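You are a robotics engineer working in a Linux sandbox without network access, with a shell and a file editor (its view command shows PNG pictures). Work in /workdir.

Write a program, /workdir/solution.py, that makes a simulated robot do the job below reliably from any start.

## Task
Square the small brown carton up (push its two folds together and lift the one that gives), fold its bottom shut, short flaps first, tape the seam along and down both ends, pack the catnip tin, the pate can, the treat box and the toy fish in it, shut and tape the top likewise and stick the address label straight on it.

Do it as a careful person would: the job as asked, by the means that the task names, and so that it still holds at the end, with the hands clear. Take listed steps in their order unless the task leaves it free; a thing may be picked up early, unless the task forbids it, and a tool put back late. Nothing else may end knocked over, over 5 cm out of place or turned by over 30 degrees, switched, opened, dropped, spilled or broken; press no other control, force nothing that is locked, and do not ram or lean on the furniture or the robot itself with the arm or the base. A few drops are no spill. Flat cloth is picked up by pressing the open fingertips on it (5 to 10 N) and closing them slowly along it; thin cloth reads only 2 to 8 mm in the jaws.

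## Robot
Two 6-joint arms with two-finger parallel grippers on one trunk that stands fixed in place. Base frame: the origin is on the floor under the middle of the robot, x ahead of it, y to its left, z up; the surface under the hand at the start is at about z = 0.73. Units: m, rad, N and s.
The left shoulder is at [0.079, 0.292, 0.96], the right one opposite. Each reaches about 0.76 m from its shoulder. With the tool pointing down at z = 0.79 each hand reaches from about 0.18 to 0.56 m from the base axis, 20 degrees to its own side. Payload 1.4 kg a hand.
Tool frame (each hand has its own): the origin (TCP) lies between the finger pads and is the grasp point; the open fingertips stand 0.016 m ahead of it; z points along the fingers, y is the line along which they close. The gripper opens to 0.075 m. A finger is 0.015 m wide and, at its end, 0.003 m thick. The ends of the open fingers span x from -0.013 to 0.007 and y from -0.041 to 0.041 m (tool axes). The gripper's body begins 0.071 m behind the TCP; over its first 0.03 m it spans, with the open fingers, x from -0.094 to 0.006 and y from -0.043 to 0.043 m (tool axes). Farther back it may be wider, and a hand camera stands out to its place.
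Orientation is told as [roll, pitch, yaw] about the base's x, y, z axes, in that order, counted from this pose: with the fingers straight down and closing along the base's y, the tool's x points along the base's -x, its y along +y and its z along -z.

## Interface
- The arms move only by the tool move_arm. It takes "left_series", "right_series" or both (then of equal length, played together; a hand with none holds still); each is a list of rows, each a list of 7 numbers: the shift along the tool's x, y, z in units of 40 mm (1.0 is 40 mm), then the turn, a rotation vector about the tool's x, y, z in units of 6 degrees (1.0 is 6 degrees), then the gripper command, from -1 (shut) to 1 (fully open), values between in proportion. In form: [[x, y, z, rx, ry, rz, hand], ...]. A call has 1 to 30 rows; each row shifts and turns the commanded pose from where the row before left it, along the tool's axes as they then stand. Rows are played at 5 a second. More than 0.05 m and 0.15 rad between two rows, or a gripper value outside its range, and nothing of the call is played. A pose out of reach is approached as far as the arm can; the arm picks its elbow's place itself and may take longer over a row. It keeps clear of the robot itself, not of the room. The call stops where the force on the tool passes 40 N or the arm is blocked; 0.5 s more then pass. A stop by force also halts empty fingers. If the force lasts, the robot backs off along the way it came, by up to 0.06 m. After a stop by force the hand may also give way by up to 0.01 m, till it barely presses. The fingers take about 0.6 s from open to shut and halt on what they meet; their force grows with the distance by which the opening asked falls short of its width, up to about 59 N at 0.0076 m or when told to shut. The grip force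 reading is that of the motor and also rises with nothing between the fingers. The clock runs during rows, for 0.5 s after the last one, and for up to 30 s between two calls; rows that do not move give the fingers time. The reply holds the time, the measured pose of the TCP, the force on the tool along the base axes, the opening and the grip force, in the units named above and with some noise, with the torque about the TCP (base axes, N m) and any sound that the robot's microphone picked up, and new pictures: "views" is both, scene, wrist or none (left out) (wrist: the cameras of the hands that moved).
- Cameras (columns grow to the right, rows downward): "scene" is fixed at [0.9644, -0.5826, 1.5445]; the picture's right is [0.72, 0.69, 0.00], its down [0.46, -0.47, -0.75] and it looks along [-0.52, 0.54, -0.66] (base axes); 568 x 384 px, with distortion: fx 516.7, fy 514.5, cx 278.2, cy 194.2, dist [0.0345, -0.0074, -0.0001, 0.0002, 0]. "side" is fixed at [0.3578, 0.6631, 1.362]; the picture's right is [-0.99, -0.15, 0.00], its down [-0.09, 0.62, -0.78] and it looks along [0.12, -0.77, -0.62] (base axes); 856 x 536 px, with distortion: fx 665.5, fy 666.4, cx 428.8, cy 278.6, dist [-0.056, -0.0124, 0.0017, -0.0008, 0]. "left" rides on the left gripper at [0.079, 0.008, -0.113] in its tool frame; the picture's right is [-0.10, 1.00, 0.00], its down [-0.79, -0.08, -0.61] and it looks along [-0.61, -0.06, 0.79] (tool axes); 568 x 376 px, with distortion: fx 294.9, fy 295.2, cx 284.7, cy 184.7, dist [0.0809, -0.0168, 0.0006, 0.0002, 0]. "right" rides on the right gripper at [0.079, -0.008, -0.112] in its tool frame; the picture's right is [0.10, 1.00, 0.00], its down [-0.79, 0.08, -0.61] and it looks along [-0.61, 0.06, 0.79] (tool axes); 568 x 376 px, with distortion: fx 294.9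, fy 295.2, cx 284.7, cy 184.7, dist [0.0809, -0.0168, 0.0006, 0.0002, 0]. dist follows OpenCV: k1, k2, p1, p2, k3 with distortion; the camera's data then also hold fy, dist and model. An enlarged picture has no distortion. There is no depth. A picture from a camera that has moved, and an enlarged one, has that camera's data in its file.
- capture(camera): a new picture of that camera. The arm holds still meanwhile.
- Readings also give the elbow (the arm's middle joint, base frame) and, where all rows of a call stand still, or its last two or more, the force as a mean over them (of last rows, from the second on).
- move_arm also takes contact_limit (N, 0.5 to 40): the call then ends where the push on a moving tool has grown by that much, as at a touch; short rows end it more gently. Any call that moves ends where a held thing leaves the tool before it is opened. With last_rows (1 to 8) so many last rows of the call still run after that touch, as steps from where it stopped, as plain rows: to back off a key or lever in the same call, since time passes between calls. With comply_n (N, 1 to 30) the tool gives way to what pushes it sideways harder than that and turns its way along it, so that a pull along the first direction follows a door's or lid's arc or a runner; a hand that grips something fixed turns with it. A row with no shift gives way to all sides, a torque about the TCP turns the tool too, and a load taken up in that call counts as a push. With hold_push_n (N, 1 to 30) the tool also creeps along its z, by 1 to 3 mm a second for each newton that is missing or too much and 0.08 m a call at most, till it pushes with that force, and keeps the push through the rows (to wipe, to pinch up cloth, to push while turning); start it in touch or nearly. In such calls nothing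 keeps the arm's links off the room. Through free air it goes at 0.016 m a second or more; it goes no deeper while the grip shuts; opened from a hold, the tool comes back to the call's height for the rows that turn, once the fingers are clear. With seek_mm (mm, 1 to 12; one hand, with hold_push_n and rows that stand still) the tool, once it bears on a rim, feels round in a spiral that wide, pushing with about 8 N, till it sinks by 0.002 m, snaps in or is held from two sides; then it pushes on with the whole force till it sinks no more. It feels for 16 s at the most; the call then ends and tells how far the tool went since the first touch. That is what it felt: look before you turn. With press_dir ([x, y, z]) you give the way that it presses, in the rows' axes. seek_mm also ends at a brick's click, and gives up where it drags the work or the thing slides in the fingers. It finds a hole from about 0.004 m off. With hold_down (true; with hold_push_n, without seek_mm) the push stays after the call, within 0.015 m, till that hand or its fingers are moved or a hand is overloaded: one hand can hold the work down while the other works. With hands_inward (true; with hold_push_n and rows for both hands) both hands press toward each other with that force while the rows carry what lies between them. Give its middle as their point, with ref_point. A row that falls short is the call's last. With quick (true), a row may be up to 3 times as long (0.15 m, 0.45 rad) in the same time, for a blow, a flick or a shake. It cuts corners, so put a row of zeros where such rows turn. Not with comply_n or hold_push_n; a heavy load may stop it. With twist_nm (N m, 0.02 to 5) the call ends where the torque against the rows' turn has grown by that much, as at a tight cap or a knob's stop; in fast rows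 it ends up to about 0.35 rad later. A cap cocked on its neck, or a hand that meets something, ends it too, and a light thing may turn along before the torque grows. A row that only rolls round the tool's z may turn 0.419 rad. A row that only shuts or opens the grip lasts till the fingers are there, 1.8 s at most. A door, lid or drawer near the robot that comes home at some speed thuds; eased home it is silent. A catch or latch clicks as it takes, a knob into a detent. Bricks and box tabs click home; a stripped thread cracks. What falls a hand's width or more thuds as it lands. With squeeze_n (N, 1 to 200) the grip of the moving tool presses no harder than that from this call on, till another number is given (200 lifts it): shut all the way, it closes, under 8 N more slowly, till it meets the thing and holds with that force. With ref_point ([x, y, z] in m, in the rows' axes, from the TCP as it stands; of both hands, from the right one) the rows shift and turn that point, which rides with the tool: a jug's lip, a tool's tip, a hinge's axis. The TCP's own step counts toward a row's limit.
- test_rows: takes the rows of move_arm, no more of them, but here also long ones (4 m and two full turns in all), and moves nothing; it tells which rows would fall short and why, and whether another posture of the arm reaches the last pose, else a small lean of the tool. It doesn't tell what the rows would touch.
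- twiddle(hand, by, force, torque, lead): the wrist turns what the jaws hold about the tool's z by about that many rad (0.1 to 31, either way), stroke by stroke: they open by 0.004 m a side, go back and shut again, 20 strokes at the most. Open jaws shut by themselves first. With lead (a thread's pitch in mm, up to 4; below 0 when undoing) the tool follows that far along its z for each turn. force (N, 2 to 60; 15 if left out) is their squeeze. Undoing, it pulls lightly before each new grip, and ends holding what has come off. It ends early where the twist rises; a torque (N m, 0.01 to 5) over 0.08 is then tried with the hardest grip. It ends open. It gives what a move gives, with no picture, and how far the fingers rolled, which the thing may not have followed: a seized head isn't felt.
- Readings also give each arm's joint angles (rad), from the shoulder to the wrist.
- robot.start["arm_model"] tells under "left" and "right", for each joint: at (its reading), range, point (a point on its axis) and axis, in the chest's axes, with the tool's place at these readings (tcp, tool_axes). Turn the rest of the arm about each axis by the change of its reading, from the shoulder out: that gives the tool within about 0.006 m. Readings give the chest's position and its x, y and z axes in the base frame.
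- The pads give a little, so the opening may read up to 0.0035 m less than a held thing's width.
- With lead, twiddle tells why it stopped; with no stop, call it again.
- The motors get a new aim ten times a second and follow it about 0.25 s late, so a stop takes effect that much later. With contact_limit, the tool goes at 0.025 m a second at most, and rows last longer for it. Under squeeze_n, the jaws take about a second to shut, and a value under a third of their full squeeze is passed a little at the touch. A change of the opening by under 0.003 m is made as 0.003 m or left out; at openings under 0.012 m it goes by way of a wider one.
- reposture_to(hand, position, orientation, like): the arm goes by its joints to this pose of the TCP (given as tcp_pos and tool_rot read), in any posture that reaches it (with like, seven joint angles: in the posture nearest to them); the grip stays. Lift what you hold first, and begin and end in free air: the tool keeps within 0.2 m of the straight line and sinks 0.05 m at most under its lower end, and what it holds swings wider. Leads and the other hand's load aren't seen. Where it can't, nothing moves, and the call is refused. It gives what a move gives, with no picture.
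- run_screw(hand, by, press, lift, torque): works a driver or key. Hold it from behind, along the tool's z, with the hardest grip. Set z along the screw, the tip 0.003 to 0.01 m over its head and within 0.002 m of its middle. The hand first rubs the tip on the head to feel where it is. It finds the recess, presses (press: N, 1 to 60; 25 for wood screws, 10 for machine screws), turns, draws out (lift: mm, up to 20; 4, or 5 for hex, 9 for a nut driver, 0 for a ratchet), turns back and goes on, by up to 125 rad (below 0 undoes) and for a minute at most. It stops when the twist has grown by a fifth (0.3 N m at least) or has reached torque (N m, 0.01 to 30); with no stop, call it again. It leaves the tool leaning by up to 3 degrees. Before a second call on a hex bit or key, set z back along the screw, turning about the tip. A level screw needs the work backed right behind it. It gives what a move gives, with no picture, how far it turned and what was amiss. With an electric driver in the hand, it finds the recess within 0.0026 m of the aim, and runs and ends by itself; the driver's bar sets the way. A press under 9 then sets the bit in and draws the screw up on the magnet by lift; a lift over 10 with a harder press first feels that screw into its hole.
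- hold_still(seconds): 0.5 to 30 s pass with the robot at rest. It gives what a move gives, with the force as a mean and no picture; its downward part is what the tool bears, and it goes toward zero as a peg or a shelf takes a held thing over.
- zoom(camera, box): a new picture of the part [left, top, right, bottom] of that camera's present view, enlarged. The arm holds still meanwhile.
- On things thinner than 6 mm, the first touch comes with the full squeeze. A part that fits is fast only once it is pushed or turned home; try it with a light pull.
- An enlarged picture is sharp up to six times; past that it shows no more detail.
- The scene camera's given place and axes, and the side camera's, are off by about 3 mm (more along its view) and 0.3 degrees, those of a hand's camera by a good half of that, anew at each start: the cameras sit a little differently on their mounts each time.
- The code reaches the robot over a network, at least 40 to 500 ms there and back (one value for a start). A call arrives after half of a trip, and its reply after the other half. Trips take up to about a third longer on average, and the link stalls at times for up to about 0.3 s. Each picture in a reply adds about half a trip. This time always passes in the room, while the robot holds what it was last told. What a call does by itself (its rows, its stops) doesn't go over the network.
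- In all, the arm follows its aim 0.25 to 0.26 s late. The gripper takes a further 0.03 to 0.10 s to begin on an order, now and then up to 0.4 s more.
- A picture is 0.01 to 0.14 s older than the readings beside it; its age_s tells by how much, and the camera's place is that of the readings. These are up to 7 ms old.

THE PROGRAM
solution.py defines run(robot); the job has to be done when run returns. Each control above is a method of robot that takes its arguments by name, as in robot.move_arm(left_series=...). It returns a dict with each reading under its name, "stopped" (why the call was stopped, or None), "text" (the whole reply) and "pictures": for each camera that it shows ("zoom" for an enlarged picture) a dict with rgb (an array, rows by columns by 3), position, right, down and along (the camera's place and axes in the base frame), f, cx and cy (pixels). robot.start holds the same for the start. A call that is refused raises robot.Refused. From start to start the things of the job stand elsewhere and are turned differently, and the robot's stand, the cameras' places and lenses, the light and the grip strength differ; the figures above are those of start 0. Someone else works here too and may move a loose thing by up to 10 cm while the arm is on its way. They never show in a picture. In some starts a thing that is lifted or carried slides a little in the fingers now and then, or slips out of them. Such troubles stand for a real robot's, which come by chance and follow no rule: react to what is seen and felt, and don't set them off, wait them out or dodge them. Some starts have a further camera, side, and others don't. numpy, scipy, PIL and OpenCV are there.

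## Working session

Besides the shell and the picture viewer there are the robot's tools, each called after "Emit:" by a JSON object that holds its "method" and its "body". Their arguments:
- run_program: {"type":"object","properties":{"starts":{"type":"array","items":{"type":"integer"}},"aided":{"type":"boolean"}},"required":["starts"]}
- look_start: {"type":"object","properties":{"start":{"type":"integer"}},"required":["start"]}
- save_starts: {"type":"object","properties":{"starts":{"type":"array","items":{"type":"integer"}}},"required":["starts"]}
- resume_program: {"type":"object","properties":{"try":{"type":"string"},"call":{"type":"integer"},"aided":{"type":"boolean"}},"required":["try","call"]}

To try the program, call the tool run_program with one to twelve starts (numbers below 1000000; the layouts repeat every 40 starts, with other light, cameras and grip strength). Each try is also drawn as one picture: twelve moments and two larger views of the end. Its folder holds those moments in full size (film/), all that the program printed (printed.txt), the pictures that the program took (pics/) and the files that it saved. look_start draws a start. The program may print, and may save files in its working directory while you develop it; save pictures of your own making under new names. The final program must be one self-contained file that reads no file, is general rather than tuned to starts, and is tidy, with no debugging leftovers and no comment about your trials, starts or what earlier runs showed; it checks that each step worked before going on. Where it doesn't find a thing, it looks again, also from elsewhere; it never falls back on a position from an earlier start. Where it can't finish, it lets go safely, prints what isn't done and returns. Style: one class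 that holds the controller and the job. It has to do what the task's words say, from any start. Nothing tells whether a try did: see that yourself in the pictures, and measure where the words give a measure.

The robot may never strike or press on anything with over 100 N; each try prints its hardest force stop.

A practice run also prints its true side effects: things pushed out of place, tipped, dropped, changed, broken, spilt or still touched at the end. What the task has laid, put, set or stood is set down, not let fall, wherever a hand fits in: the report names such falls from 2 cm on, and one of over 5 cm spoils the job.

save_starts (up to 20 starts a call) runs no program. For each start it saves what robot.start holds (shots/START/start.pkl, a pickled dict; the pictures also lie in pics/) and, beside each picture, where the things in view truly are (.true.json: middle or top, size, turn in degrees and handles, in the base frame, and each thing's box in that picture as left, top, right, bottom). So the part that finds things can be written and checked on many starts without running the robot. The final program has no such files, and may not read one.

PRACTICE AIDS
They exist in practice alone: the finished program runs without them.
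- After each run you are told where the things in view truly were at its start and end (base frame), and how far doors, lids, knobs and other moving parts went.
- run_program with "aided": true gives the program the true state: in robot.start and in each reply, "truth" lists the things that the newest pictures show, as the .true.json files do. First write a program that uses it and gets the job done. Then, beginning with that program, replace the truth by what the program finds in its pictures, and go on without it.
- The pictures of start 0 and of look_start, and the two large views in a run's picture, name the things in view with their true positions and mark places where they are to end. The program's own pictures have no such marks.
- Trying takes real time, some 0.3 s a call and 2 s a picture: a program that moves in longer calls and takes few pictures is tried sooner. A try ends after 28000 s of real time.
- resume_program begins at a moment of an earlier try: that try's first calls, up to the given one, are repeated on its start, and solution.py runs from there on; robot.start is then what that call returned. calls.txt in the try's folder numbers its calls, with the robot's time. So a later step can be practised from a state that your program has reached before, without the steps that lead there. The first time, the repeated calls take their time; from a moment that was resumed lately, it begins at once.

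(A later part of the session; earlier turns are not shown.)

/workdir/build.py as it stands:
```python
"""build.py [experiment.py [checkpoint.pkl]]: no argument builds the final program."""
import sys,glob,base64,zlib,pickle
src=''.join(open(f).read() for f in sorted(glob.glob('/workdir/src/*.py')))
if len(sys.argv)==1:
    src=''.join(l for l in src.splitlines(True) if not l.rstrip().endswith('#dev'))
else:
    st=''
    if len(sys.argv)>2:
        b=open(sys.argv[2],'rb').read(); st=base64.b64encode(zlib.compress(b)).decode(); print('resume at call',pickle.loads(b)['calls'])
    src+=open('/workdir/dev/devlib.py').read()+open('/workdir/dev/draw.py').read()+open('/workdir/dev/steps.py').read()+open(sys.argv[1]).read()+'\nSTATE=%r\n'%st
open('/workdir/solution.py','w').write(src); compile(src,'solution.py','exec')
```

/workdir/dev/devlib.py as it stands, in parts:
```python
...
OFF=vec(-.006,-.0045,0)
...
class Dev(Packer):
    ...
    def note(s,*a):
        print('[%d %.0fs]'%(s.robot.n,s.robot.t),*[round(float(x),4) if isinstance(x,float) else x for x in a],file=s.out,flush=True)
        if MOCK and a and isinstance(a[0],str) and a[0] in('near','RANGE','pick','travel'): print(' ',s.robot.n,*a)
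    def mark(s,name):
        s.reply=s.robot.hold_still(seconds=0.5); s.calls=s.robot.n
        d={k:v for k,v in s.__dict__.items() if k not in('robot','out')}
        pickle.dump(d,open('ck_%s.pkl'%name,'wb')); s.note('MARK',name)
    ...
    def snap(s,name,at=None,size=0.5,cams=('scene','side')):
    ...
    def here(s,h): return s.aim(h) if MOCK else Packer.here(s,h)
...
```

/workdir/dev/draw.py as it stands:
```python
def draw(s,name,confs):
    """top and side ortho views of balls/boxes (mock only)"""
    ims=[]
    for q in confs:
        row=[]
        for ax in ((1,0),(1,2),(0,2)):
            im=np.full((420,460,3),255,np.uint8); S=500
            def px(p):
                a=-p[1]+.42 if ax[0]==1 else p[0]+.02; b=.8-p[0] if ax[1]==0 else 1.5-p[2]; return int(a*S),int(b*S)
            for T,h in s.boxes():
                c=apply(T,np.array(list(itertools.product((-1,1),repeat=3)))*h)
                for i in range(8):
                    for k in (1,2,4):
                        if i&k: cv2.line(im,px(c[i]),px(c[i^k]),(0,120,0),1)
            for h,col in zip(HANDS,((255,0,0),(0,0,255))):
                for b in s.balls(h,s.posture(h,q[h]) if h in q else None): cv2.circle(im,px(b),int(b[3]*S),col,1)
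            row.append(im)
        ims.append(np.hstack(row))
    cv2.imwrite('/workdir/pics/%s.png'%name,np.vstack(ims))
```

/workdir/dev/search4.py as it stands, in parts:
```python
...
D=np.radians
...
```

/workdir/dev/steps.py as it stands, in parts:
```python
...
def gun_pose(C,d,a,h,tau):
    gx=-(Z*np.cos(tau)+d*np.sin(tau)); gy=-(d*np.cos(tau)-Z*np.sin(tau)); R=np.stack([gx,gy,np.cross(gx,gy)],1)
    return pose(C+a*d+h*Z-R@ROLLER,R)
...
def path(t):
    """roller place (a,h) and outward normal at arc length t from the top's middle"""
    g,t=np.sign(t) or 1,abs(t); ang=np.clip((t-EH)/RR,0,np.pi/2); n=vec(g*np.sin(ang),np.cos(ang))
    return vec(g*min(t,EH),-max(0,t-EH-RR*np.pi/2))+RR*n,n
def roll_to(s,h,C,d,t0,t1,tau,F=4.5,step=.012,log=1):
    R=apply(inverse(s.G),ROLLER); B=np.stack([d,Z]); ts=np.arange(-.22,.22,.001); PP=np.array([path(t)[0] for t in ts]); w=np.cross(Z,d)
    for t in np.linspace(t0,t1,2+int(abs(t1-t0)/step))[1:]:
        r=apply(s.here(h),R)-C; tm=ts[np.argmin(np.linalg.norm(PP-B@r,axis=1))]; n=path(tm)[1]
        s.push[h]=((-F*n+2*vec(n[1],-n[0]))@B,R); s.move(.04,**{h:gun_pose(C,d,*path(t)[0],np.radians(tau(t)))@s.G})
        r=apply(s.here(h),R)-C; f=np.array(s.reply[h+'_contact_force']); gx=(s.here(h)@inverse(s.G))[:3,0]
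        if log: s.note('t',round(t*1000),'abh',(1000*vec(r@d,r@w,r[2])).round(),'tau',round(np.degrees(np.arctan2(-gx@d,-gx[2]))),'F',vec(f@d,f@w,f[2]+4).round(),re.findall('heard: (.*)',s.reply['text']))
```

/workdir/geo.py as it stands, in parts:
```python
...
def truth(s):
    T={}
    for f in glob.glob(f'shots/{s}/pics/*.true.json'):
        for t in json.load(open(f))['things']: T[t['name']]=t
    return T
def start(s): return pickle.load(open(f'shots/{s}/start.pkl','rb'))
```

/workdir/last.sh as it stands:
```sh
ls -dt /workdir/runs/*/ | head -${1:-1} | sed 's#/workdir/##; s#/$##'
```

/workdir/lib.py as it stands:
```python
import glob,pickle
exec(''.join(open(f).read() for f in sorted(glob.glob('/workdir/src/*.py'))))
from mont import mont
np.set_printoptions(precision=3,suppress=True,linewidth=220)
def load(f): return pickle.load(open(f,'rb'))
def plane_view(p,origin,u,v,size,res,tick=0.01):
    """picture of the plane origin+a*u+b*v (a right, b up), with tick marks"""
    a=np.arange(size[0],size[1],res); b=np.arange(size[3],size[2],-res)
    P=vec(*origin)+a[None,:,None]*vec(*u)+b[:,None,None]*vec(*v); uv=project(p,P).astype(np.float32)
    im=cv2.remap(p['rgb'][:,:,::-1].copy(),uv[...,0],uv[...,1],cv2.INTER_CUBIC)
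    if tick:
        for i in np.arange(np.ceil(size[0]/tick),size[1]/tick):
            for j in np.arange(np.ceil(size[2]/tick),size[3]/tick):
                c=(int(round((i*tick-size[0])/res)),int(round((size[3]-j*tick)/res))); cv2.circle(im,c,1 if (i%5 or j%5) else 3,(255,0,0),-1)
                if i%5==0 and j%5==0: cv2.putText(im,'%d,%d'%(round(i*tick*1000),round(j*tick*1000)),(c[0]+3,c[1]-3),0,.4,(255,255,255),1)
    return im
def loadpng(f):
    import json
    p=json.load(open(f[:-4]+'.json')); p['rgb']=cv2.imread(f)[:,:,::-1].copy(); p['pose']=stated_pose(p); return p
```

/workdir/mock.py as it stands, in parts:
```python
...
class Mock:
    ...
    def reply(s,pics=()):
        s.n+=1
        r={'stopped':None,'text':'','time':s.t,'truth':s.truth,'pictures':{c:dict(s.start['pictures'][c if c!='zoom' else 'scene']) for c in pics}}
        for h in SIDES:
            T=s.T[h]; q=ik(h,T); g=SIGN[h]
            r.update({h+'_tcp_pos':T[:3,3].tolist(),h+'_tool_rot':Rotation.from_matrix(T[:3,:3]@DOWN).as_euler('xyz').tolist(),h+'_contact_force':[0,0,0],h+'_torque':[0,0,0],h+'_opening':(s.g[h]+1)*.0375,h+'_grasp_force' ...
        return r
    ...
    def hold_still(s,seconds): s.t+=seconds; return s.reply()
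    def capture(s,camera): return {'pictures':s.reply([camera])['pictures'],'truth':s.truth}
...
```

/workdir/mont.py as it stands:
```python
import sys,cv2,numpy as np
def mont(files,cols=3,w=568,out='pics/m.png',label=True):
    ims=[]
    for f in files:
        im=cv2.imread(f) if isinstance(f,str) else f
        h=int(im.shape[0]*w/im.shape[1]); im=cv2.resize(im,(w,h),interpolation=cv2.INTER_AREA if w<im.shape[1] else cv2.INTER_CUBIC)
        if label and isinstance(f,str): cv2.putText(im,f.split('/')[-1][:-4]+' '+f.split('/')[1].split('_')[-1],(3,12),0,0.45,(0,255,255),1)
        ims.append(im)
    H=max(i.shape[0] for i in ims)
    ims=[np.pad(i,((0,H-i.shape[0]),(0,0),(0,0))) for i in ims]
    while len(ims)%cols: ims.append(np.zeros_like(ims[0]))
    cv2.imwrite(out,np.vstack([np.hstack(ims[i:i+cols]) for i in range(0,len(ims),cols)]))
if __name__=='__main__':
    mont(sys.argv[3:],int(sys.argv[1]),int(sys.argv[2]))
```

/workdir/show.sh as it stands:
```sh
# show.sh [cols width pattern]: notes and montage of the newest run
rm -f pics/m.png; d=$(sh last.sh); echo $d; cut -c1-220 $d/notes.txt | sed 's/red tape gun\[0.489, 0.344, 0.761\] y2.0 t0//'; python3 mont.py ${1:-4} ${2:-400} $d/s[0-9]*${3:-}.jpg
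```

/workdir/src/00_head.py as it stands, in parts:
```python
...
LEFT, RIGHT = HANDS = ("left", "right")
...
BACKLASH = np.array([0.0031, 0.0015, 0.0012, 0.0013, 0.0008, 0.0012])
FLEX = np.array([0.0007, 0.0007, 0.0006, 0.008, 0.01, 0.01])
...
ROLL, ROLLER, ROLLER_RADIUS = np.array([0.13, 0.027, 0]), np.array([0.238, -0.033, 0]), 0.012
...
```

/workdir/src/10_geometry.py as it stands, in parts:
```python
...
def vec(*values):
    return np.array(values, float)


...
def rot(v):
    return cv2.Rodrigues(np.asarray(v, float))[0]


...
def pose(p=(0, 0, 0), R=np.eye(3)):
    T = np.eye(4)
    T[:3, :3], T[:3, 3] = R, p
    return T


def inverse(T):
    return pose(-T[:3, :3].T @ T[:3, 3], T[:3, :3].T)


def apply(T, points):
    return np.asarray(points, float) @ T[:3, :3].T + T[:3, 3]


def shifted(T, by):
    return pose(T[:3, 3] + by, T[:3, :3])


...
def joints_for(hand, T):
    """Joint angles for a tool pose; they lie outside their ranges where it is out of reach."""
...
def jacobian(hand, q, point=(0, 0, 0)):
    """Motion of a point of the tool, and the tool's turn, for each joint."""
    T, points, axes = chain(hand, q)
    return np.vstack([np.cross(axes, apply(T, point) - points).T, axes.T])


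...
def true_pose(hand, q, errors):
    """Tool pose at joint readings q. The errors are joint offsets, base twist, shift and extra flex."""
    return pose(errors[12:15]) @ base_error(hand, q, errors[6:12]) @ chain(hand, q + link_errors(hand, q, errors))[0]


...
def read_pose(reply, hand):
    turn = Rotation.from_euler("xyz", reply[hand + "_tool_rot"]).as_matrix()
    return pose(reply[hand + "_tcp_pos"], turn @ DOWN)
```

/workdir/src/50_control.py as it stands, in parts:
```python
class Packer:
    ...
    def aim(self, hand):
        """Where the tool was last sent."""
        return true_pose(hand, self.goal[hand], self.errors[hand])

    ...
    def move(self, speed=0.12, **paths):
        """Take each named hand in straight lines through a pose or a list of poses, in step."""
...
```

Emit:
{"method": "resume_program", "body": {"try": "046_start0", "call": 349, "aided": true}}

```text
start 0: the program ran to its end; ended at 662 s after 24 calls; force stops 0; side effects: kitten carton back bottom is still touched; kitten carton front bottom is still touched; craft tape gun is still touched; picture: runs/047_start0/film.png
truly, at the start (base frame, m): small brown carton middle [0.46, 0.14, 0.734], turned -90.0 degrees; catnip tin middle [0.368, -0.196, 0.75], turned 91.0 degrees; small brown carton inside top [0.415, 0.14, 0.81], turned -90.0 degrees; pate can middle [0.418, -0.288, 0.747], turned -147.0 degrees; treat box middle [0.448, -0.195, 0.748], turned -87.0 degrees; toy fish middle [0.657, -0.101, 0.743], turned -46.0 degrees; address label middle [0.59, -0.24, 0.807], turned -90.0 degrees; small brown carton left bottom flap middle [0.375, 0.17, 0.74], turned to 0.0 degrees (shut 90.0, open 0.0); small brown carton front bottom flap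 middle [0.371, 0.14, 0.734], turned to 0.0 degrees (shut 90.0, open 0.0); small brown carton left wall middle [0.46, 0.17, 0.74], turned to 2.0 degrees (shut 90.0, open 0.0); small brown carton back bottom flap middle [0.371, -0.01, 0.743], turned to 0.0 degrees (shut 90.0, open 0.0); small brown carton left top flap middle [0.545, 0.17, 0.74], turned to 0.0 degrees (shut 90.0, open 0.0); small brown carton front top flap middle [0.549, 0.14, 0.734], turned to 0.0 degrees (shut 90.0, open 0.0); small brown carton back wall middle [0.46, -0.01, 0.743], turned to 178.0 degrees (shut 90.0, open 0.0); small brown carton right bottom flap middle [0.375, -0.04, 0.736], turned to -0.0 degrees (shut 90.0, open 0.0); red tape gun middle [0.489, 0.344, 0.761], turned 2.0 degrees
truly, at the end (base frame, m): small brown carton middle [0.385, 0.089, 0.858], turned -145.0 degrees; catnip tin middle [0.327, -0.403, 0.748], turned 91.0 degrees; small brown carton inside top [0.429, 0.027, 0.903], turned -145.0 degrees; pate can middle [0.32, -0.488, 0.745], turned -148.0 degrees; treat box middle [0.423, -0.421, 0.746], turned -87.0 degrees; toy fish middle [0.657, -0.101, 0.743], turned -46.0 degrees; address label middle [0.59, -0.24, 0.807], turned -90.0 degrees; small brown carton left bottom flap middle [0.482, 0.066, 0.903], turned to 94.1 degrees (shut 90.0, open 0.0); small brown carton back bottom flap middle [0.448, -0.011, 0.922], turned to 69.6 degrees (shut 90.0, open 0.0); small brown carton front bottom flap middle [0.405, 0.06, 0.923], turned to 68.5 degrees (shut 90.0, open 0.0); red tape gun middle [0.37, -0.02, 1.091], turned -81.0 degrees; small brown carton left wall middle [0.514, 0.086, 0.858], turned to 87.5 degrees (shut 90.0, open 0.0); small brown carton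 back wall middle [0.468, -0.04, 0.858], turned to 92.5 degrees (shut 90.0, open 0.0); small brown carton right bottom flap middle [0.371, -0.016, 0.901], turned to 95.6 degrees (shut 90.0, open 0.0); small brown carton right wall middle [0.339, -0.037, 0.858], turned to 87.5 degrees (shut 90.0, open 0.0); small brown carton left top flap middle [0.514, 0.086, 0.774], turned to 0.1 degrees (shut 90.0, open 0.0)
truly, parts that move: small brown carton left bottom flap turns from 90 (shut) to 0 (open) degrees: 0 at the start, 0 to 94.1 on the way, 94.1 at the end; small brown carton front bottom flap turns from 90 (shut) to 0 (open) degrees: 0 at the start, 0 to 90.4 on the way, 68.5 at the end; small brown carton left wall turns from 90 (shut) to 0 (open) degrees: 2 at the start, 2 to 87.5 on the way, 87.5 at the end; small brown carton back bottom flap turns from 90 (shut) to 0 (open) degrees: 0 at the start, 0 to 90.5 on the way, 69.6 at the end; small brown carton left top flap turns from 90 (shut) to 0 (open) degrees: 0 at the start, 0 to 0.1 on the way, 0.1 at the end; small brown carton front top flap turns from 90 (shut) to 0 (open) degrees: 0 at the start, 0 to 1.3 on the way, 1.3 at the end; small brown carton back wall turns from 90 (shut) to 0 (open) degrees: 178 at the start, 92.5 to 178 on the way, 92.5 at the end; small brown carton right bottom flap turns from 90 (shut) to 0 (open) degrees: -0 at the start, -0 to 95.6 on the way, 95.6 at the end
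```

```bash
cd /workdir && sh show.sh 3 480
```

```text
runs/047_start0
[351 640s] t -171 abh [-111.  -13.  -30.] tau 4 F [-3. -0. -2.] []
[352 641s] t -160 abh [-111.  -14.  -22.] tau 4 F [-4.  0. -3.] []
[353 642s] t -149 abh [-106.  -18.   -2.] tau 4 F [-3. -0. -1.] []
[354 643s] t -138 abh [-81. -12.   7.] tau 1 F [ 0. -1.  3.] []
[355 644s] t -127 abh [-83.  -6.   8.] tau 1 F [-0. -1.  3.] []
[356 645s] t -116 abh [-83.  -0.   9.] tau 2 F [-0. -1.  2.] []
[357 646s] t -105 abh [-78.   4.   9.] tau 3 F [-1.  1.  1.] []
[358 647s] t -94 abh [-70.   3.  10.] tau 3 F [-2.  3.  2.] []
[359 648s] t -83 abh [-59.   3.   9.] tau 3 F [-2.  2.  2.] []
[360 649s] t -72 abh [-48.   4.   9.] tau 3 F [-1.  3.  3.] []
[361 650s] t -61 abh [-37.   4.   9.] tau 3 F [-2.  1.  3.] []
[362 650s] t -50 abh [-26.   4.   9.] tau 4 F [-1.  2.  2.] []
[364 650s] SNAP top [0.385, 0.089, 0.858] y-145.0 t90 bb=90 bw=92 fb=90 lb=94 lt=0 lw=88 rb=96 rw=88
[365 652s] MARK top
[369 656s] SNAP free [0.385, 0.089, 0.858] y-145.0 t90 bb=90 bw=92 fb=69 lb=94 lt=0 lw=88 rb=96 rw=88
[373 662s] SNAP free2 [0.385, 0.089, 0.858] y-145.0 t90 bb=70 bw=92 fb=68 lb=94 lt=0 lw=88 rb=96 rw=88
```

View /workdir/pics/m.png

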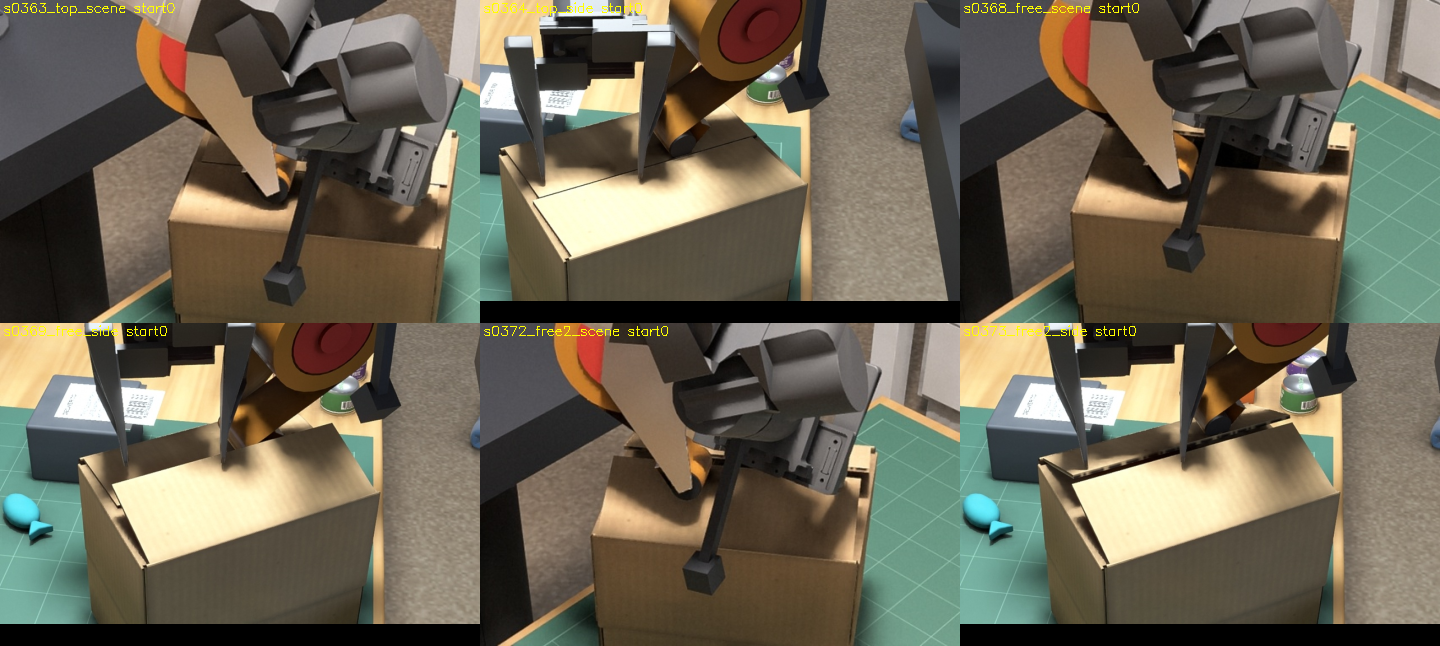

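```bash
cd /workdir && cat > /tmp/a.py <<'E'
import sys; sys.path.insert(0,'/workdir')
from lib import *
ck=load('/workdir/runs/046_start0/ck_pre.pkl'); C,d,p=ck['tp']; w=np.cross(Z,d); R=apply(inverse(ck['G']),ROLLER)
for run in ('046','047'):
    for e in load('/workdir/runs/%s_start0/log.pkl'%run):
        if 349<=e['n']<=356:
            r=e['r']; T=true_pose(LEFT,joints_for(LEFT,read_pose(r,LEFT)),ck['errors'][LEFT]); x=apply(T,R)-C; M=np.stack([d,w,Z]); Gm=T@inverse(ck['G'])
            print(run,e['n'],(M@x*1000).round(1),'axis',np.degrees(M@Gm[:3,2]).round(1)[[0,2]],(M@r['left_contact_force']).round(1),(M@r['left_torque']).round(2),r['left_opening'],r['left_grasp_force'],re.findall('heard.*',r['text']), [k for k in r if 'left' not in k and 'right' not in k] if e['n']==350 else '')
E
python3 /tmp/a.py; ls runs/047_start0/film | head -20
```

```text
046 349 [-132.4   -5.9  -42.3] axis [ 1.  -1.3] [-0.8 -1.3 -6.8] [-0.09 -0.11  0.01] 0.0218 59.2 [] 
046 350 [-110.5   -2.7  -42.9] axis [-0.7 -1.2] [-5.6  2.8 -5.9] [-0.14  0.66 -0.03] 0.0218 59.3 ['heard: rip'] ['stopped', 'text', 'time', 'chest position', 'chest axes', 'heard']
046 354 [-110.1   -0.7  -30.9] axis [-0.7  0.8] [-4.5  0.1 -7.5] [-0.1   0.68  0.01] 0.0218 58.5 ['heard: rip'] 
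046 356 [-110.4   -0.4   -8.7] axis [-0.7  0.8] [-4.8 -1.1 -7.2] [-0.12  0.69 -0.03] 0.0218 59.2 ['heard: rip'] 
047 350 [-110.6    2.6  -58.9] axis [-0.3  1.1] [-4.8  2.3 -2.3] [ 0.09  0.65 -0.13] 0.0218 59.4 [] ['stopped', 'text', 'time', 'chest position', 'chest axes']
047 351 [-104.6  -16.9  -24.5] axis [-0.5 -3.3] [-3.5 -0.3 -5.8] [ 0.08  0.62 -0.1 ] 0.0218 59.3 [] 
047 352 [-104.6  -17.2  -16.2] axis [-0.5 -3.2] [-4.3  0.  -7. ] [-0.06  0.62 -0.17] 0.0218 59.5 [] 
047 353 [-99.8 -21.4   3.5] axis [-0.8 -4.2] [-2.6 -0.5 -5.1] [ 0.04  0.32 -0.15] 0.0218 59.3 [] 
047 354 [-77.9 -11.8   7.5] axis [-4.1 -2.8] [ 0.2 -0.7 -1.2] [-0.18 -0.37  0.06] 0.0218 59.2 [] 
047 355 [-80.4  -5.7   8.8] axis [-4.  -1.1] [-0.  -1.2 -1.1] [-0.17 -0.32  0.05] 0.0218 58.8 [] 
047 356 [-80.2   0.4   9.7] axis [-3.7  0.6] [-0.5 -1.  -2.5] [-0.15 -0.26  0.02] 0.0218 58.9 [] 
00_607s.png
01_607s.png
02_607s.png
03_640s.png
04_640s.png
05_640s.png
06_640s.png
07_640s.png
08_640s.png
09_662s.png
10_662s.png
11_662s.png
```

```bash
cd /workdir && cat > /tmp/a.py <<'E'
import sys; sys.path.insert(0,'/workdir')
from lib import *
ck=load('/workdir/runs/046_start0/ck_pre.pkl'); C,d,p=ck['tp']; w=np.cross(Z,d); G=ck['G']; OFF=vec(-.006,-.0045,0)
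c0=apply(inverse(pose((.396,.323,.761),rot(.035*Z))),(.489,.344,.761)); print(c0)
for run,n,c in (('044',332,(.382,.388,.79)),('046',349,(.275,-.063,1.016)),('046',350,(.287,-.055,1.016)),('046',356,(.29,-.057,1.049)),('046',362,(.319,-.018,1.02)),('047',371,(.37,-.02,1.091))):
    for e in load('/workdir/runs/%s_start0/log.pkl'%run):
        if e['n']==n:
            r=e['r']; q=joints_for(LEFT,read_pose(r,LEFT)); F=np.r_[r['left_contact_force'],r['left_torque']]
            for k in (0,1):
                T=true_pose(LEFT,q-BACKLASH*e['drift'][LEFT]+k*FLEX*(F@jacobian(LEFT,q)),ck['errors'][LEFT]); print(run,n,k,((apply(G@inverse(T),c+OFF)-c0)*1000).round(1),end='   ')
            print()
E
python3 /tmp/a.py; python3 mont.py 2 800 runs/047_start0/s0364*side.jpg runs/047_start0/s0363*scene.jpg
```

```text
[0.094 0.018 0.   ]
044 332 0 [-1.3  0.2 -2.4]   044 332 1 [-0.5  1.  -1.3]   
046 349 0 [ 0.6  2.1 -1.2]   046 349 1 [-3.9  2.3 -2.7]   
046 350 0 [-0.2  5.  -2.5]   046 350 1 [-4.1  2.4 -4.1]   
046 356 0 [ 0.8  4.1 -2.6]   046 356 1 [-4.1  1.9 -4.2]   
046 362 0 [-0.4  5.4 -3.9]   046 362 1 [-4.7  2.7 -5.3]   
047 371 0 [  0.4   0.3 -12.3]   047 371 1 [ -2.8   0.  -13.1]   
```

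View /workdir/pics/m.png

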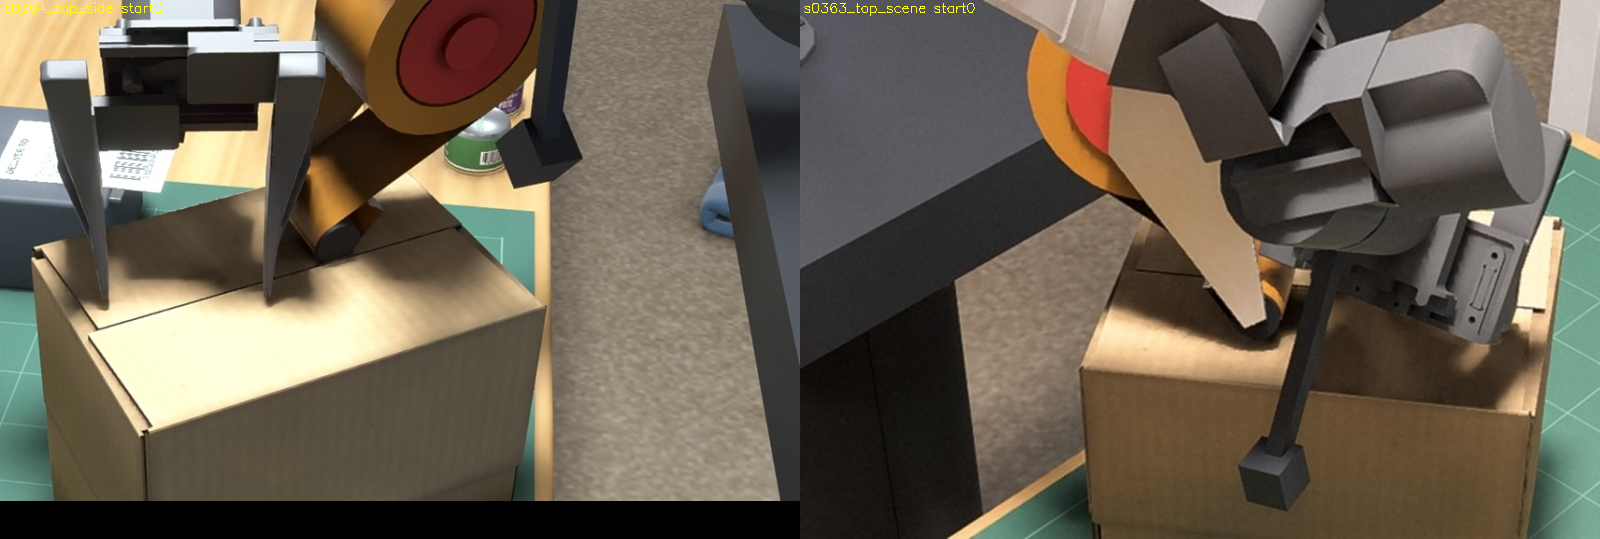

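```bash
cd /workdir && python3 - <<'E'
s=open('dev/steps.py').read()
i=s.index("def roll_to")
s=s[:i]+'''def gun_state(s,h,C,d,name):
    w=np.cross(Z,d); M=np.stack([d,w,Z]); Gm=s.here(h)@inverse(s.G); f=M@s.reply[h+'_contact_force']+4*Z; gx=M@Gm[:3,0]; heard=s.reply.get('heard')
    s.robot.capture(camera=h); t=s.robot.truth['red tape gun']; a,b=apply(inverse(Gm),[s.w(*t['handles'][0]),s.w(*t['centre'])])-[[0,0,0],[.0937,.0177,0]]; e=a+(b-a)*2.5
    s.note(name,'abh',(1000*M@(apply(Gm,ROLLER)-C)).round(),'slip',(1000*e[1:]).round(),'tau',round(np.degrees(np.arctan2(-gx[0],-gx[2]))),'axis',np.degrees(M@Gm[:3,2])[[0,2]].round(1),'F',f.round(),'M',(M@s.reply[h+'_torque']).round(2),heard)
def roll_to(s,h,C,d,t0,t1,tau,F=4.5,drag=1,step=.012,log=1):
    R=apply(inverse(s.G),ROLLER); B=np.stack([d,Z]); ts=np.arange(-.22,.22,.001); PP=np.array([path(t)[0] for t in ts])
    for t in np.linspace(t0,t1,2+int(abs(t1-t0)/step))[1:]:
        r=apply(s.here(h),R)-C; tm=ts[np.argmin(np.linalg.norm(PP-B@r,axis=1))]; n=path(tm)[1]
        s.push[h]=((-F*n+drag*vec(n[1],-n[0]))@B,R); s.move(.04,**{h:gun_pose(C,d,*path(t)[0],np.radians(tau(t)))@s.G})
        if log: gun_state(s,h,C,d,round(t*1000))
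'''
open('dev/steps.py','w').write(s)
E
cat > dev/e23.py <<'E'
def experiment(s):
    s.watch=('',); D=np.radians; C,d,p=s.tp; R=apply(inverse(s.G),ROLLER)
    for f in (0,1.5,3,4.5,6):
        s.push[LEFT]=(f*d,R); s.move(.02,left=gun_pose(C,d,-.1205,-.052,D(5))@s.G); gun_state(s,LEFT,C,d,'f%s'%f)
    roll_to(s,LEFT,C,d,-.179,-.05,lambda t:5,F=5); s.snap('top',C-.05*d,.4); s.mark('top')
    s.push[RIGHT]=None; s.move(.04,right=shifted(s.aim(RIGHT),.03*Z)); s.robot.hold_still(seconds=2); s.snap('free',C,.4,('side',))
    s.push[LEFT]=None; s.move(.04,left=shifted(s.aim(LEFT),.012*Z+.01*d)); s.robot.hold_still(seconds=4); s.snap('free2',C,.4,('side',))
E
python3 build.py dev/e23.py runs/046_start0/ck_pre.pkl && python3 mock.py
```

```text
resume at call 349
mock ok 41 calls 27 s
```

Emit:
{"method": "resume_program", "body": {"try": "046_start0", "call": 349, "aided": true}}

```text
start 0: the program ran to its end; ended at 665 s after 41 calls; force stops 0; side effects: kitten carton back bottom is still touched; kitten carton front bottom is still touched; craft tape gun is still touched; picture: runs/048_start0/film.png
truly, at the start (base frame, m): small brown carton middle [0.46, 0.14, 0.734], turned -90.0 degrees; catnip tin middle [0.368, -0.196, 0.75], turned 91.0 degrees; small brown carton inside top [0.415, 0.14, 0.81], turned -90.0 degrees; pate can middle [0.418, -0.288, 0.747], turned -147.0 degrees; treat box middle [0.448, -0.195, 0.748], turned -87.0 degrees; toy fish middle [0.657, -0.101, 0.743], turned -46.0 degrees; address label middle [0.59, -0.24, 0.807], turned -90.0 degrees; small brown carton left bottom flap middle [0.375, 0.17, 0.74], turned to 0.0 degrees (shut 90.0, open 0.0); small brown carton front bottom flap middle [0.371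, 0.14, 0.734], turned to 0.0 degrees (shut 90.0, open 0.0); small brown carton left wall middle [0.46, 0.17, 0.74], turned to 2.0 degrees (shut 90.0, open 0.0); small brown carton back bottom flap middle [0.371, -0.01, 0.743], turned to 0.0 degrees (shut 90.0, open 0.0); small brown carton left top flap middle [0.545, 0.17, 0.74], turned to 0.0 degrees (shut 90.0, open 0.0); small brown carton front top flap middle [0.549, 0.14, 0.734], turned to 0.0 degrees (shut 90.0, open 0.0); small brown carton back wall middle [0.46, -0.01, 0.743], turned to 178.0 degrees (shut 90.0, open 0.0); small brown carton right bottom flap middle [0.375, -0.04, 0.736], turned to -0.0 degrees (shut 90.0, open 0.0); red tape gun middle [0.489, 0.344, 0.761], turned 2.0 degrees
truly, at the end (base frame, m): small brown carton middle [0.385, 0.09, 0.858], turned -145.0 degrees; catnip tin middle [0.327, -0.403, 0.748], turned 91.0 degrees; small brown carton inside top [0.429, 0.027, 0.903], turned -145.0 degrees; pate can middle [0.32, -0.488, 0.745], turned -148.0 degrees; treat box middle [0.423, -0.421, 0.746], turned -87.0 degrees; toy fish middle [0.657, -0.101, 0.743], turned -46.0 degrees; address label middle [0.59, -0.24, 0.807], turned -90.0 degrees; small brown carton left bottom flap middle [0.482, 0.066, 0.903], turned to 94.1 degrees (shut 90.0, open 0.0); small brown carton back bottom flap middle [0.447, -0.01, 0.922], turned to 70.4 degrees (shut 90.0, open 0.0); small brown carton front bottom flap middle [0.406, 0.06, 0.922], turned to 71.0 degrees (shut 90.0, open 0.0); red tape gun middle [0.367, -0.024, 1.089], turned -77.0 degrees; small brown carton left wall middle [0.514, 0.086, 0.858], turned to 87.5 degrees (shut 90.0, open 0.0); small brown carton back wall middle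 [0.468, -0.04, 0.858], turned to 92.5 degrees (shut 90.0, open 0.0); small brown carton right bottom flap middle [0.371, -0.016, 0.901], turned to 95.6 degrees (shut 90.0, open 0.0); small brown carton right wall middle [0.339, -0.036, 0.858], turned to 87.5 degrees (shut 90.0, open 0.0); small brown carton left top flap middle [0.514, 0.086, 0.774], turned to 0.1 degrees (shut 90.0, open 0.0)
truly, parts that move: small brown carton left bottom flap turns from 90 (shut) to 0 (open) degrees: 0 at the start, 0 to 94.1 on the way, 94.1 at the end; small brown carton front bottom flap turns from 90 (shut) to 0 (open) degrees: 0 at the start, 0 to 90.4 on the way, 71 at the end; small brown carton left wall turns from 90 (shut) to 0 (open) degrees: 2 at the start, 2 to 87.5 on the way, 87.5 at the end; small brown carton back bottom flap turns from 90 (shut) to 0 (open) degrees: 0 at the start, 0 to 90.5 on the way, 70.4 at the end; small brown carton left top flap turns from 90 (shut) to 0 (open) degrees: 0 at the start, 0 to 0.1 on the way, 0.1 at the end; small brown carton front top flap turns from 90 (shut) to 0 (open) degrees: 0 at the start, 0 to 0 on the way, 0 at the end; small brown carton back wall turns from 90 (shut) to 0 (open) degrees: 178 at the start, 92.5 to 178 on the way, 92.5 at the end; small brown carton right bottom flap turns from 90 (shut) to 0 (open) degrees: -0 at the start, -0 to 95.6 on the way, 95.6 at the end
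```

```bash
cd /workdir && sh show.sh 2 640
```

```text
runs/048_start0
[351 638s] f0 abh [-118.    3.  -54.] slip [  5. -38.] tau 5 axis [-0.7  0.6] F [-1.  3.  1.] M [ 0.07 -0.03  0.02] None
[353 639s] f1.5 abh [-117.    3.  -55.] slip [  3. -38.] tau 5 axis [-0.3  0.8] F [-2.  2. -0.] M [0.08 0.16 0.  ] None
[355 640s] f3 abh [-117.    3.  -55.] slip [  3. -39.] tau 5 axis [-0.3  0.8] F [-3.  2. -0.] M [ 0.11  0.47 -0.07] None
[357 641s] f4.5 abh [-118.    3.  -55.] slip [  3. -39.] tau 5 axis [-0.1  0.7] F [-4.  3. -0.] M [ 0.06  0.75 -0.13] None
[359 642s] f6 abh [-117.    4.  -55.] slip [  4. -39.] tau 5 axis [-0.   0.8] F [-6.  2.  0.] M [ 0.02  1.04 -0.25] None
[361 643s] -167 abh [-115.   -4.  -40.] slip [  5. -39.] tau 5 axis [-0. -0.] F [-5. -1. -3.] M [-0.07  0.77 -0.24] None
[363 644s] -156 abh [-114.   -5.  -28.] slip [  5. -39.] tau 5 axis [-0. -0.] F [-5. -1. -4.] M [-0.04  0.76 -0.18] None
[365 645s] -144 abh [-111.   -6.  -15.] slip [  4. -39.] tau 4 axis [-0.3 -0.2] F [-4. -1. -2.] M [-0.03  0.68 -0.2 ] None
[367 646s] -132 abh [-78. -11.  12.] slip [ -6. -39.] tau 0 axis [-4.  -2.6] F [ 1. -2. -3.] M [ 0.01 -0.06 -0.07] None
[369 648s] -120 abh [-87.  -3.   9.] slip [ -3. -37.] tau 2 axis [-3.5 -0.1] F [ 0. -0.  3.] M [-0.06 -0.39  0.08] None
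[371 649s] -109 abh [-87.  -0.   9.] slip [ -1. -38.] tau 3 axis [-2.3  0.6] F [-1.  1.  3.] M [-0.15 -0.26  0.06] None
[373 650s] -97 abh [-83.   3.   9.] slip [  1. -38.] tau 4 axis [-1.8  1. ] F [-1.  2.  3.] M [-0.11 -0.17  0.02] None
[375 651s] -85 abh [-71.   3.   9.] slip [  1. -38.] tau 4 axis [-1.7  1.2] F [-1.  3.  2.] M [-0.01 -0.17 -0.02] None
[377 652s] -73 abh [-62.   3.   9.] slip [  1. -38.] tau 4 axis [-1.7  1.3] F [-1.  2.  3.] M [-0.01 -0.13  0.04] None
[379 653s] -62 abh [-50.   4.   9.] slip [ -0. -39.] tau 4 axis [-1.7  1.4] F [-1.  2.  4.] M [ 0.03 -0.14  0.05] None
[381 654s] -50 abh [-38.   4.   9.] slip [ -0. -40.] tau 4 axis [-1.6  1. ] F [-2.  2.  4.] M [ 0.09 -0.09  0.01] None
[383 654s] SNAP top [0.385, 0.09, 0.858] y-145.0 t90 bb=90 bw=92 fb=90 lb=94 lt=0 lw=88 rb=96 rw=88
[384 655s] MARK top
[387 660s] SNAP free [0.385, 0.09, 0.858] y-145.0 t90 bb=90 bw=92 fb=71 lb=94 lt=0 lw=88 rb=96 rw=88
[390 665s] SNAP free2 [0.385, 0.09, 0.858] y-145.0 t90 bb=70 bw=92 fb=71 lb=94 lt=0 lw=88 rb=96 rw=88
```

View /workdir/pics/m.png

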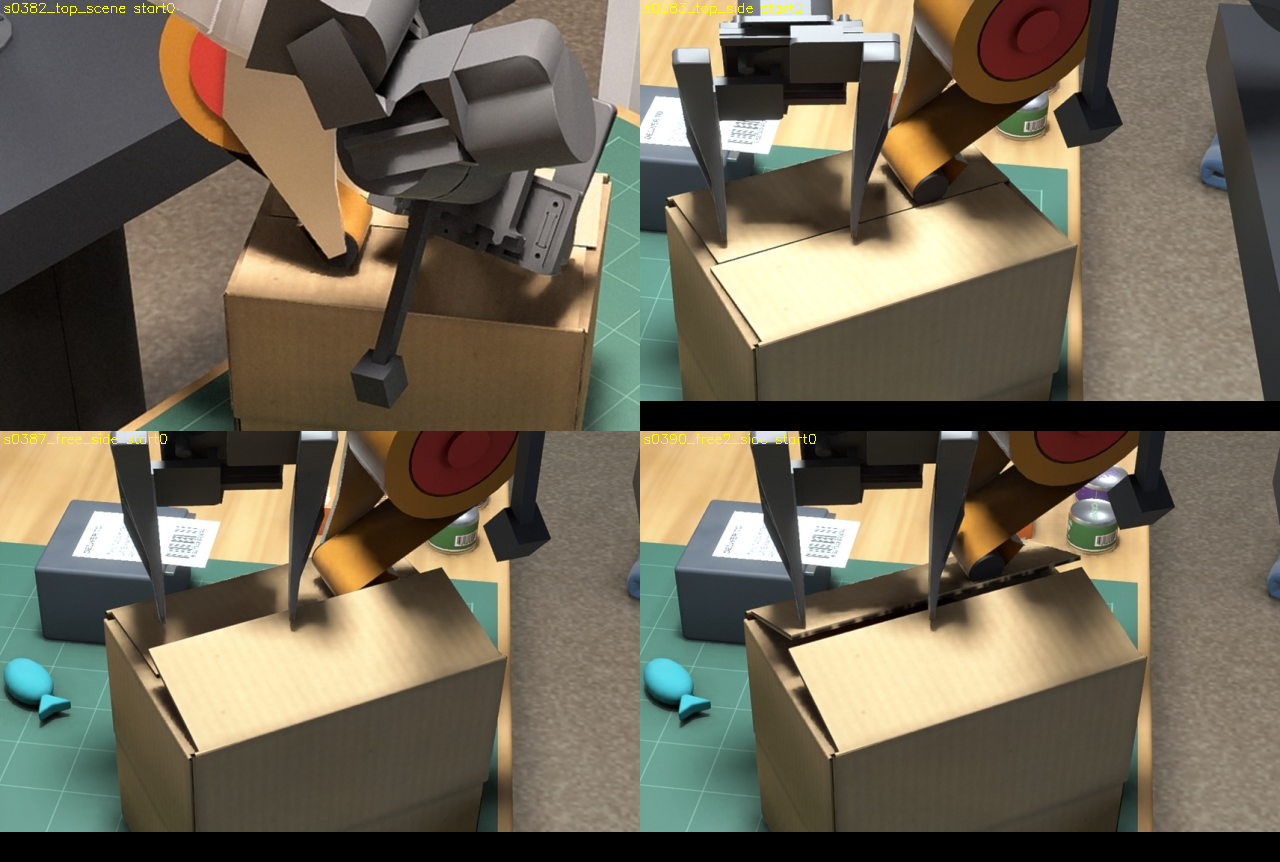

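```bash
cd /workdir && cat > dev/e24.py <<'E'
def experiment(s):
    s.watch=('',); D=np.radians; C,d,p=s.tp; R=apply(inverse(s.G),ROLLER)
    gun_state(s,LEFT,C,d,'start'); s.note(s.robot.start['left_tcp_pos'],s.reply['left_tcp_pos'],s.robot.start['time'],s.reply['time']); s.snap('start',C-.1*d,.4)
    s.push[LEFT]=(4*d,R); s.move(.03,left=gun_pose(C,d,-.1205,-.05,D(6))@s.G); gun_state(s,LEFT,C,d,'touch')
    roll_to(s,LEFT,C,d,-.177,-.05,lambda t:5,F=4,drag=1.5); s.snap('top',C-.05*d,.4); s.mark('top')
    s.push[RIGHT]=None; s.move(.04,right=shifted(s.aim(RIGHT),.03*Z)); s.robot.hold_still(seconds=2); s.snap('free',C,.4,('side',))
    s.push[LEFT]=None; s.move(.04,left=shifted(s.aim(LEFT),.012*Z+.01*d)); s.robot.hold_still(seconds=4); s.snap('free2',C,.4,('side',))
E
python3 build.py dev/e24.py runs/046_start0/ck_pre.pkl && python3 mock.py; sed -n '340,352p' runs/046_start0/calls.txt | cut -c1-200; sed -n '1,3p;340,352p' runs/048_start0/calls.txt | cut -c1-200
```

```text
resume at call 349
mock ok 36 calls 23 s
340 632.3 s move_arm
341 633.3 s move_arm
342 634.1 s move_arm
343 634.8 s move_arm
344 635.6 s move_arm
345 635.6 s zoom
346 635.7 s zoom
347 635.8 s capture
348 635.9 s capture
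349 637.0 s hold_still
350 638.2 s move_arm
351 638.2 s zoom
352 638.3 s capture
1 6.3 s move_arm
2 7.0 s move_arm
3 7.9 s move_arm
340 632.3 s move_arm
341 633.3 s move_arm
342 634.1 s move_arm
343 634.8 s move_arm
344 635.6 s move_arm
345 635.6 s zoom
346 635.7 s zoom
347 635.8 s capture
348 635.9 s capture
349 637.2 s hold_still
350 638.4 s move_arm
351 638.5 s capture
352 639.3 s move_arm
```

Emit:
{"method": "resume_program", "body": {"try": "046_start0", "call": 349, "aided": true}}

```text
start 0: the program ran to its end; ended at 662 s after 36 calls; force stops 0; side effects: kitten carton back bottom is still touched; kitten carton front bottom is still touched; craft tape gun is still touched; picture: runs/049_start0/film.png
truly, at the start (base frame, m): small brown carton middle [0.46, 0.14, 0.734], turned -90.0 degrees; catnip tin middle [0.368, -0.196, 0.75], turned 91.0 degrees; small brown carton inside top [0.415, 0.14, 0.81], turned -90.0 degrees; pate can middle [0.418, -0.288, 0.747], turned -147.0 degrees; treat box middle [0.448, -0.195, 0.748], turned -87.0 degrees; toy fish middle [0.657, -0.101, 0.743], turned -46.0 degrees; address label middle [0.59, -0.24, 0.807], turned -90.0 degrees; small brown carton left bottom flap middle [0.375, 0.17, 0.74], turned to 0.0 degrees (shut 90.0, open 0.0); small brown carton front bottom flap middle [0.371, 0.14, 0.734], turned to 0.0 degrees (shut 90.0, open 0.0); small brown carton left wall middle [0.46, 0.17, 0.74], turned to 2.0 degrees (shut 90.0, open 0.0); small brown carton back bottom flap middle [0.371, -0.01, 0.743], turned to 0.0 degrees (shut 90.0, open 0.0); small brown carton left top flap middle [0.545, 0.17, 0.74], turned to 0.0 degrees (shut 90.0, open 0.0); small brown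 carton front top flap middle [0.549, 0.14, 0.734], turned to 0.0 degrees (shut 90.0, open 0.0); small brown carton back wall middle [0.46, -0.01, 0.743], turned to 178.0 degrees (shut 90.0, open 0.0); small brown carton right bottom flap middle [0.375, -0.04, 0.736], turned to -0.0 degrees (shut 90.0, open 0.0); red tape gun middle [0.489, 0.344, 0.761], turned 2.0 degrees
truly, at the end (base frame, m): small brown carton middle [0.383, 0.094, 0.858], turned -147.0 degrees; catnip tin middle [0.327, -0.403, 0.748], turned 91.0 degrees; small brown carton inside top [0.424, 0.029, 0.903], turned -147.0 degrees; pate can middle [0.32, -0.488, 0.745], turned -148.0 degrees; treat box middle [0.423, -0.421, 0.746], turned -87.0 degrees; toy fish middle [0.657, -0.101, 0.743], turned -46.0 degrees; address label middle [0.59, -0.24, 0.807], turned -90.0 degrees; small brown carton left bottom flap middle [0.479, 0.065, 0.903], turned to 94.1 degrees (shut 90.0, open 0.0); small brown carton back bottom flap middle [0.441, -0.01, 0.924], turned to 66.9 degrees (shut 90.0, open 0.0); small brown carton front bottom flap middle [0.402, 0.064, 0.923], turned to 68.6 degrees (shut 90.0, open 0.0); red tape gun middle [0.366, -0.023, 1.09], turned -75.0 degrees; small brown carton left wall middle [0.512, 0.084, 0.858], turned to 87.4 degrees (shut 90.0, open 0.0); small brown carton back wall middle [0.46, -0.039, 0.858], turned to 92.6 degrees (shut 90.0, open 0.0); small brown carton right bottom flap middle [0.364, -0.011, 0.901], turned to 95.6 degrees (shut 90.0, open 0.0); small brown carton right wall middle [0.331, -0.03, 0.858], turned to 87.4 degrees (shut 90.0, open 0.0); small brown carton left top flap middle [0.512, 0.084, 0.774], turned to 0.1 degrees (shut 90.0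, open 0.0)
truly, parts that move: small brown carton left bottom flap turns from 90 (shut) to 0 (open) degrees: 0 at the start, 0 to 94.1 on the way, 94.1 at the end; small brown carton front bottom flap turns from 90 (shut) to 0 (open) degrees: 0 at the start, 0 to 90.4 on the way, 68.6 at the end; small brown carton left wall turns from 90 (shut) to 0 (open) degrees: 2 at the start, 2 to 87.5 on the way, 87.4 at the end; small brown carton back bottom flap turns from 90 (shut) to 0 (open) degrees: 0 at the start, 0 to 90.5 on the way, 66.9 at the end; small brown carton left top flap turns from 90 (shut) to 0 (open) degrees: 0 at the start, 0 to 0.1 on the way, 0.1 at the end; small brown carton front top flap turns from 90 (shut) to 0 (open) degrees: 0 at the start, 0 to 0 on the way, 0 at the end; small brown carton back wall turns from 90 (shut) to 0 (open) degrees: 178 at the start, 92.5 to 178 on the way, 92.6 at the end; small brown carton right bottom flap turns from 90 (shut) to 0 (open) degrees: -0 at the start, -0 to 95.6 on the way, 95.6 at the end
```

```bash
cd /workdir && sh show.sh 3 520
```

```text
runs/049_start0
[350 0s] start abh [-131.   -3.  -46.] slip [  5. -35.] tau 6 axis [ 0.9 -0.7] F [-1. -1. -3.] M [-0.09 -0.11  0.01] None
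[350 0s] [0.2785, -0.0597, 1.0982] [0.2787, -0.06, 1.1031] 637.2 637.0
[352 0s] SNAP start [0.382, 0.093, 0.858] y-148.0 t90 bb=90 bw=93 fb=90 lb=94 lt=0 lw=87 rb=96 rw=87
[354 639s] touch abh [-116.    3.  -51.] slip [  5. -39.] tau 5 axis [0.3 0.2] F [-5.  4. -1.] M [-0.02  0.64 -0.15] None
[356 640s] -165 abh [-114.   -9.  -33.] slip [  4. -39.] tau 4 axis [ 0.4 -1.3] F [-2. -1. -4.] M [-0.06  0.55 -0.25] None
[358 641s] -154 abh [-114.   -9.  -21.] slip [  5. -41.] tau 4 axis [ 0.2 -1.4] F [-2. -0. -4.] M [-0.01  0.56 -0.25] None
[360 642s] -142 abh [-95. -16.   7.] slip [ -4. -40.] tau 2 axis [-2.6 -3.6] F [-0. -1. -1.] M [ 0.09 -0.07 -0.07] None
[362 643s] -131 abh [-87.  -7.   8.] slip [ -0. -39.] tau 1 axis [-3.9 -1.6] F [-1. -1.  3.] M [-0.15 -0.35  0.07] None
[364 644s] -119 abh [-90.  -2.   9.] slip [ -1. -38.] tau 2 axis [-2.9  0. ] F [-1. -1.  1.] M [-0.2  -0.25  0.05] None
[366 645s] -108 abh [-85.   3.   9.] slip [ -1. -38.] tau 3 axis [-2.6  1. ] F [-1.  1.  1.] M [-0.13 -0.2  -0.02] None
[368 646s] -96 abh [-75.   3.   9.] slip [  0. -37.] tau 3 axis [-2.8  1.2] F [-2.  2.  2.] M [ 0.03 -0.12  0.07] None
[370 648s] -85 abh [-65.   3.   9.] slip [ -0. -39.] tau 3 axis [-2.3  1.2] F [-1.  3.  2.] M [ 0.07 -0.16  0.04] None
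[372 649s] -73 abh [-53.   2.   9.] slip [ -0. -37.] tau 3 axis [-2.5  1. ] F [-2.  2.  2.] M [ 0.04 -0.18  0.07] None
[374 650s] -62 abh [-42.   3.   9.] slip [  1. -39.] tau 3 axis [-2.5  1. ] F [-2.  2.  1.] M [-0.02 -0.11  0.  ] None
[376 651s] -50 abh [-30.   4.   9.] slip [ -0. -39.] tau 3 axis [-2.6  1.1] F [-2.  2.  2.] M [-0.06 -0.18  0.05] None
[378 651s] SNAP top [0.383, 0.094, 0.858] y-148.0 t90 bb=90 bw=92 fb=90 lb=94 lt=0 lw=88 rb=96 rw=88
[379 652s] MARK top
[382 656s] SNAP free [0.383, 0.094, 0.858] y-148.0 t90 bb=90 bw=92 fb=69 lb=94 lt=0 lw=88 rb=96 rw=88
[385 662s] SNAP free2 [0.383, 0.094, 0.858] y-147.0 t90 bb=67 bw=93 fb=69 lb=94 lt=0 lw=87 rb=96 rw=87
```

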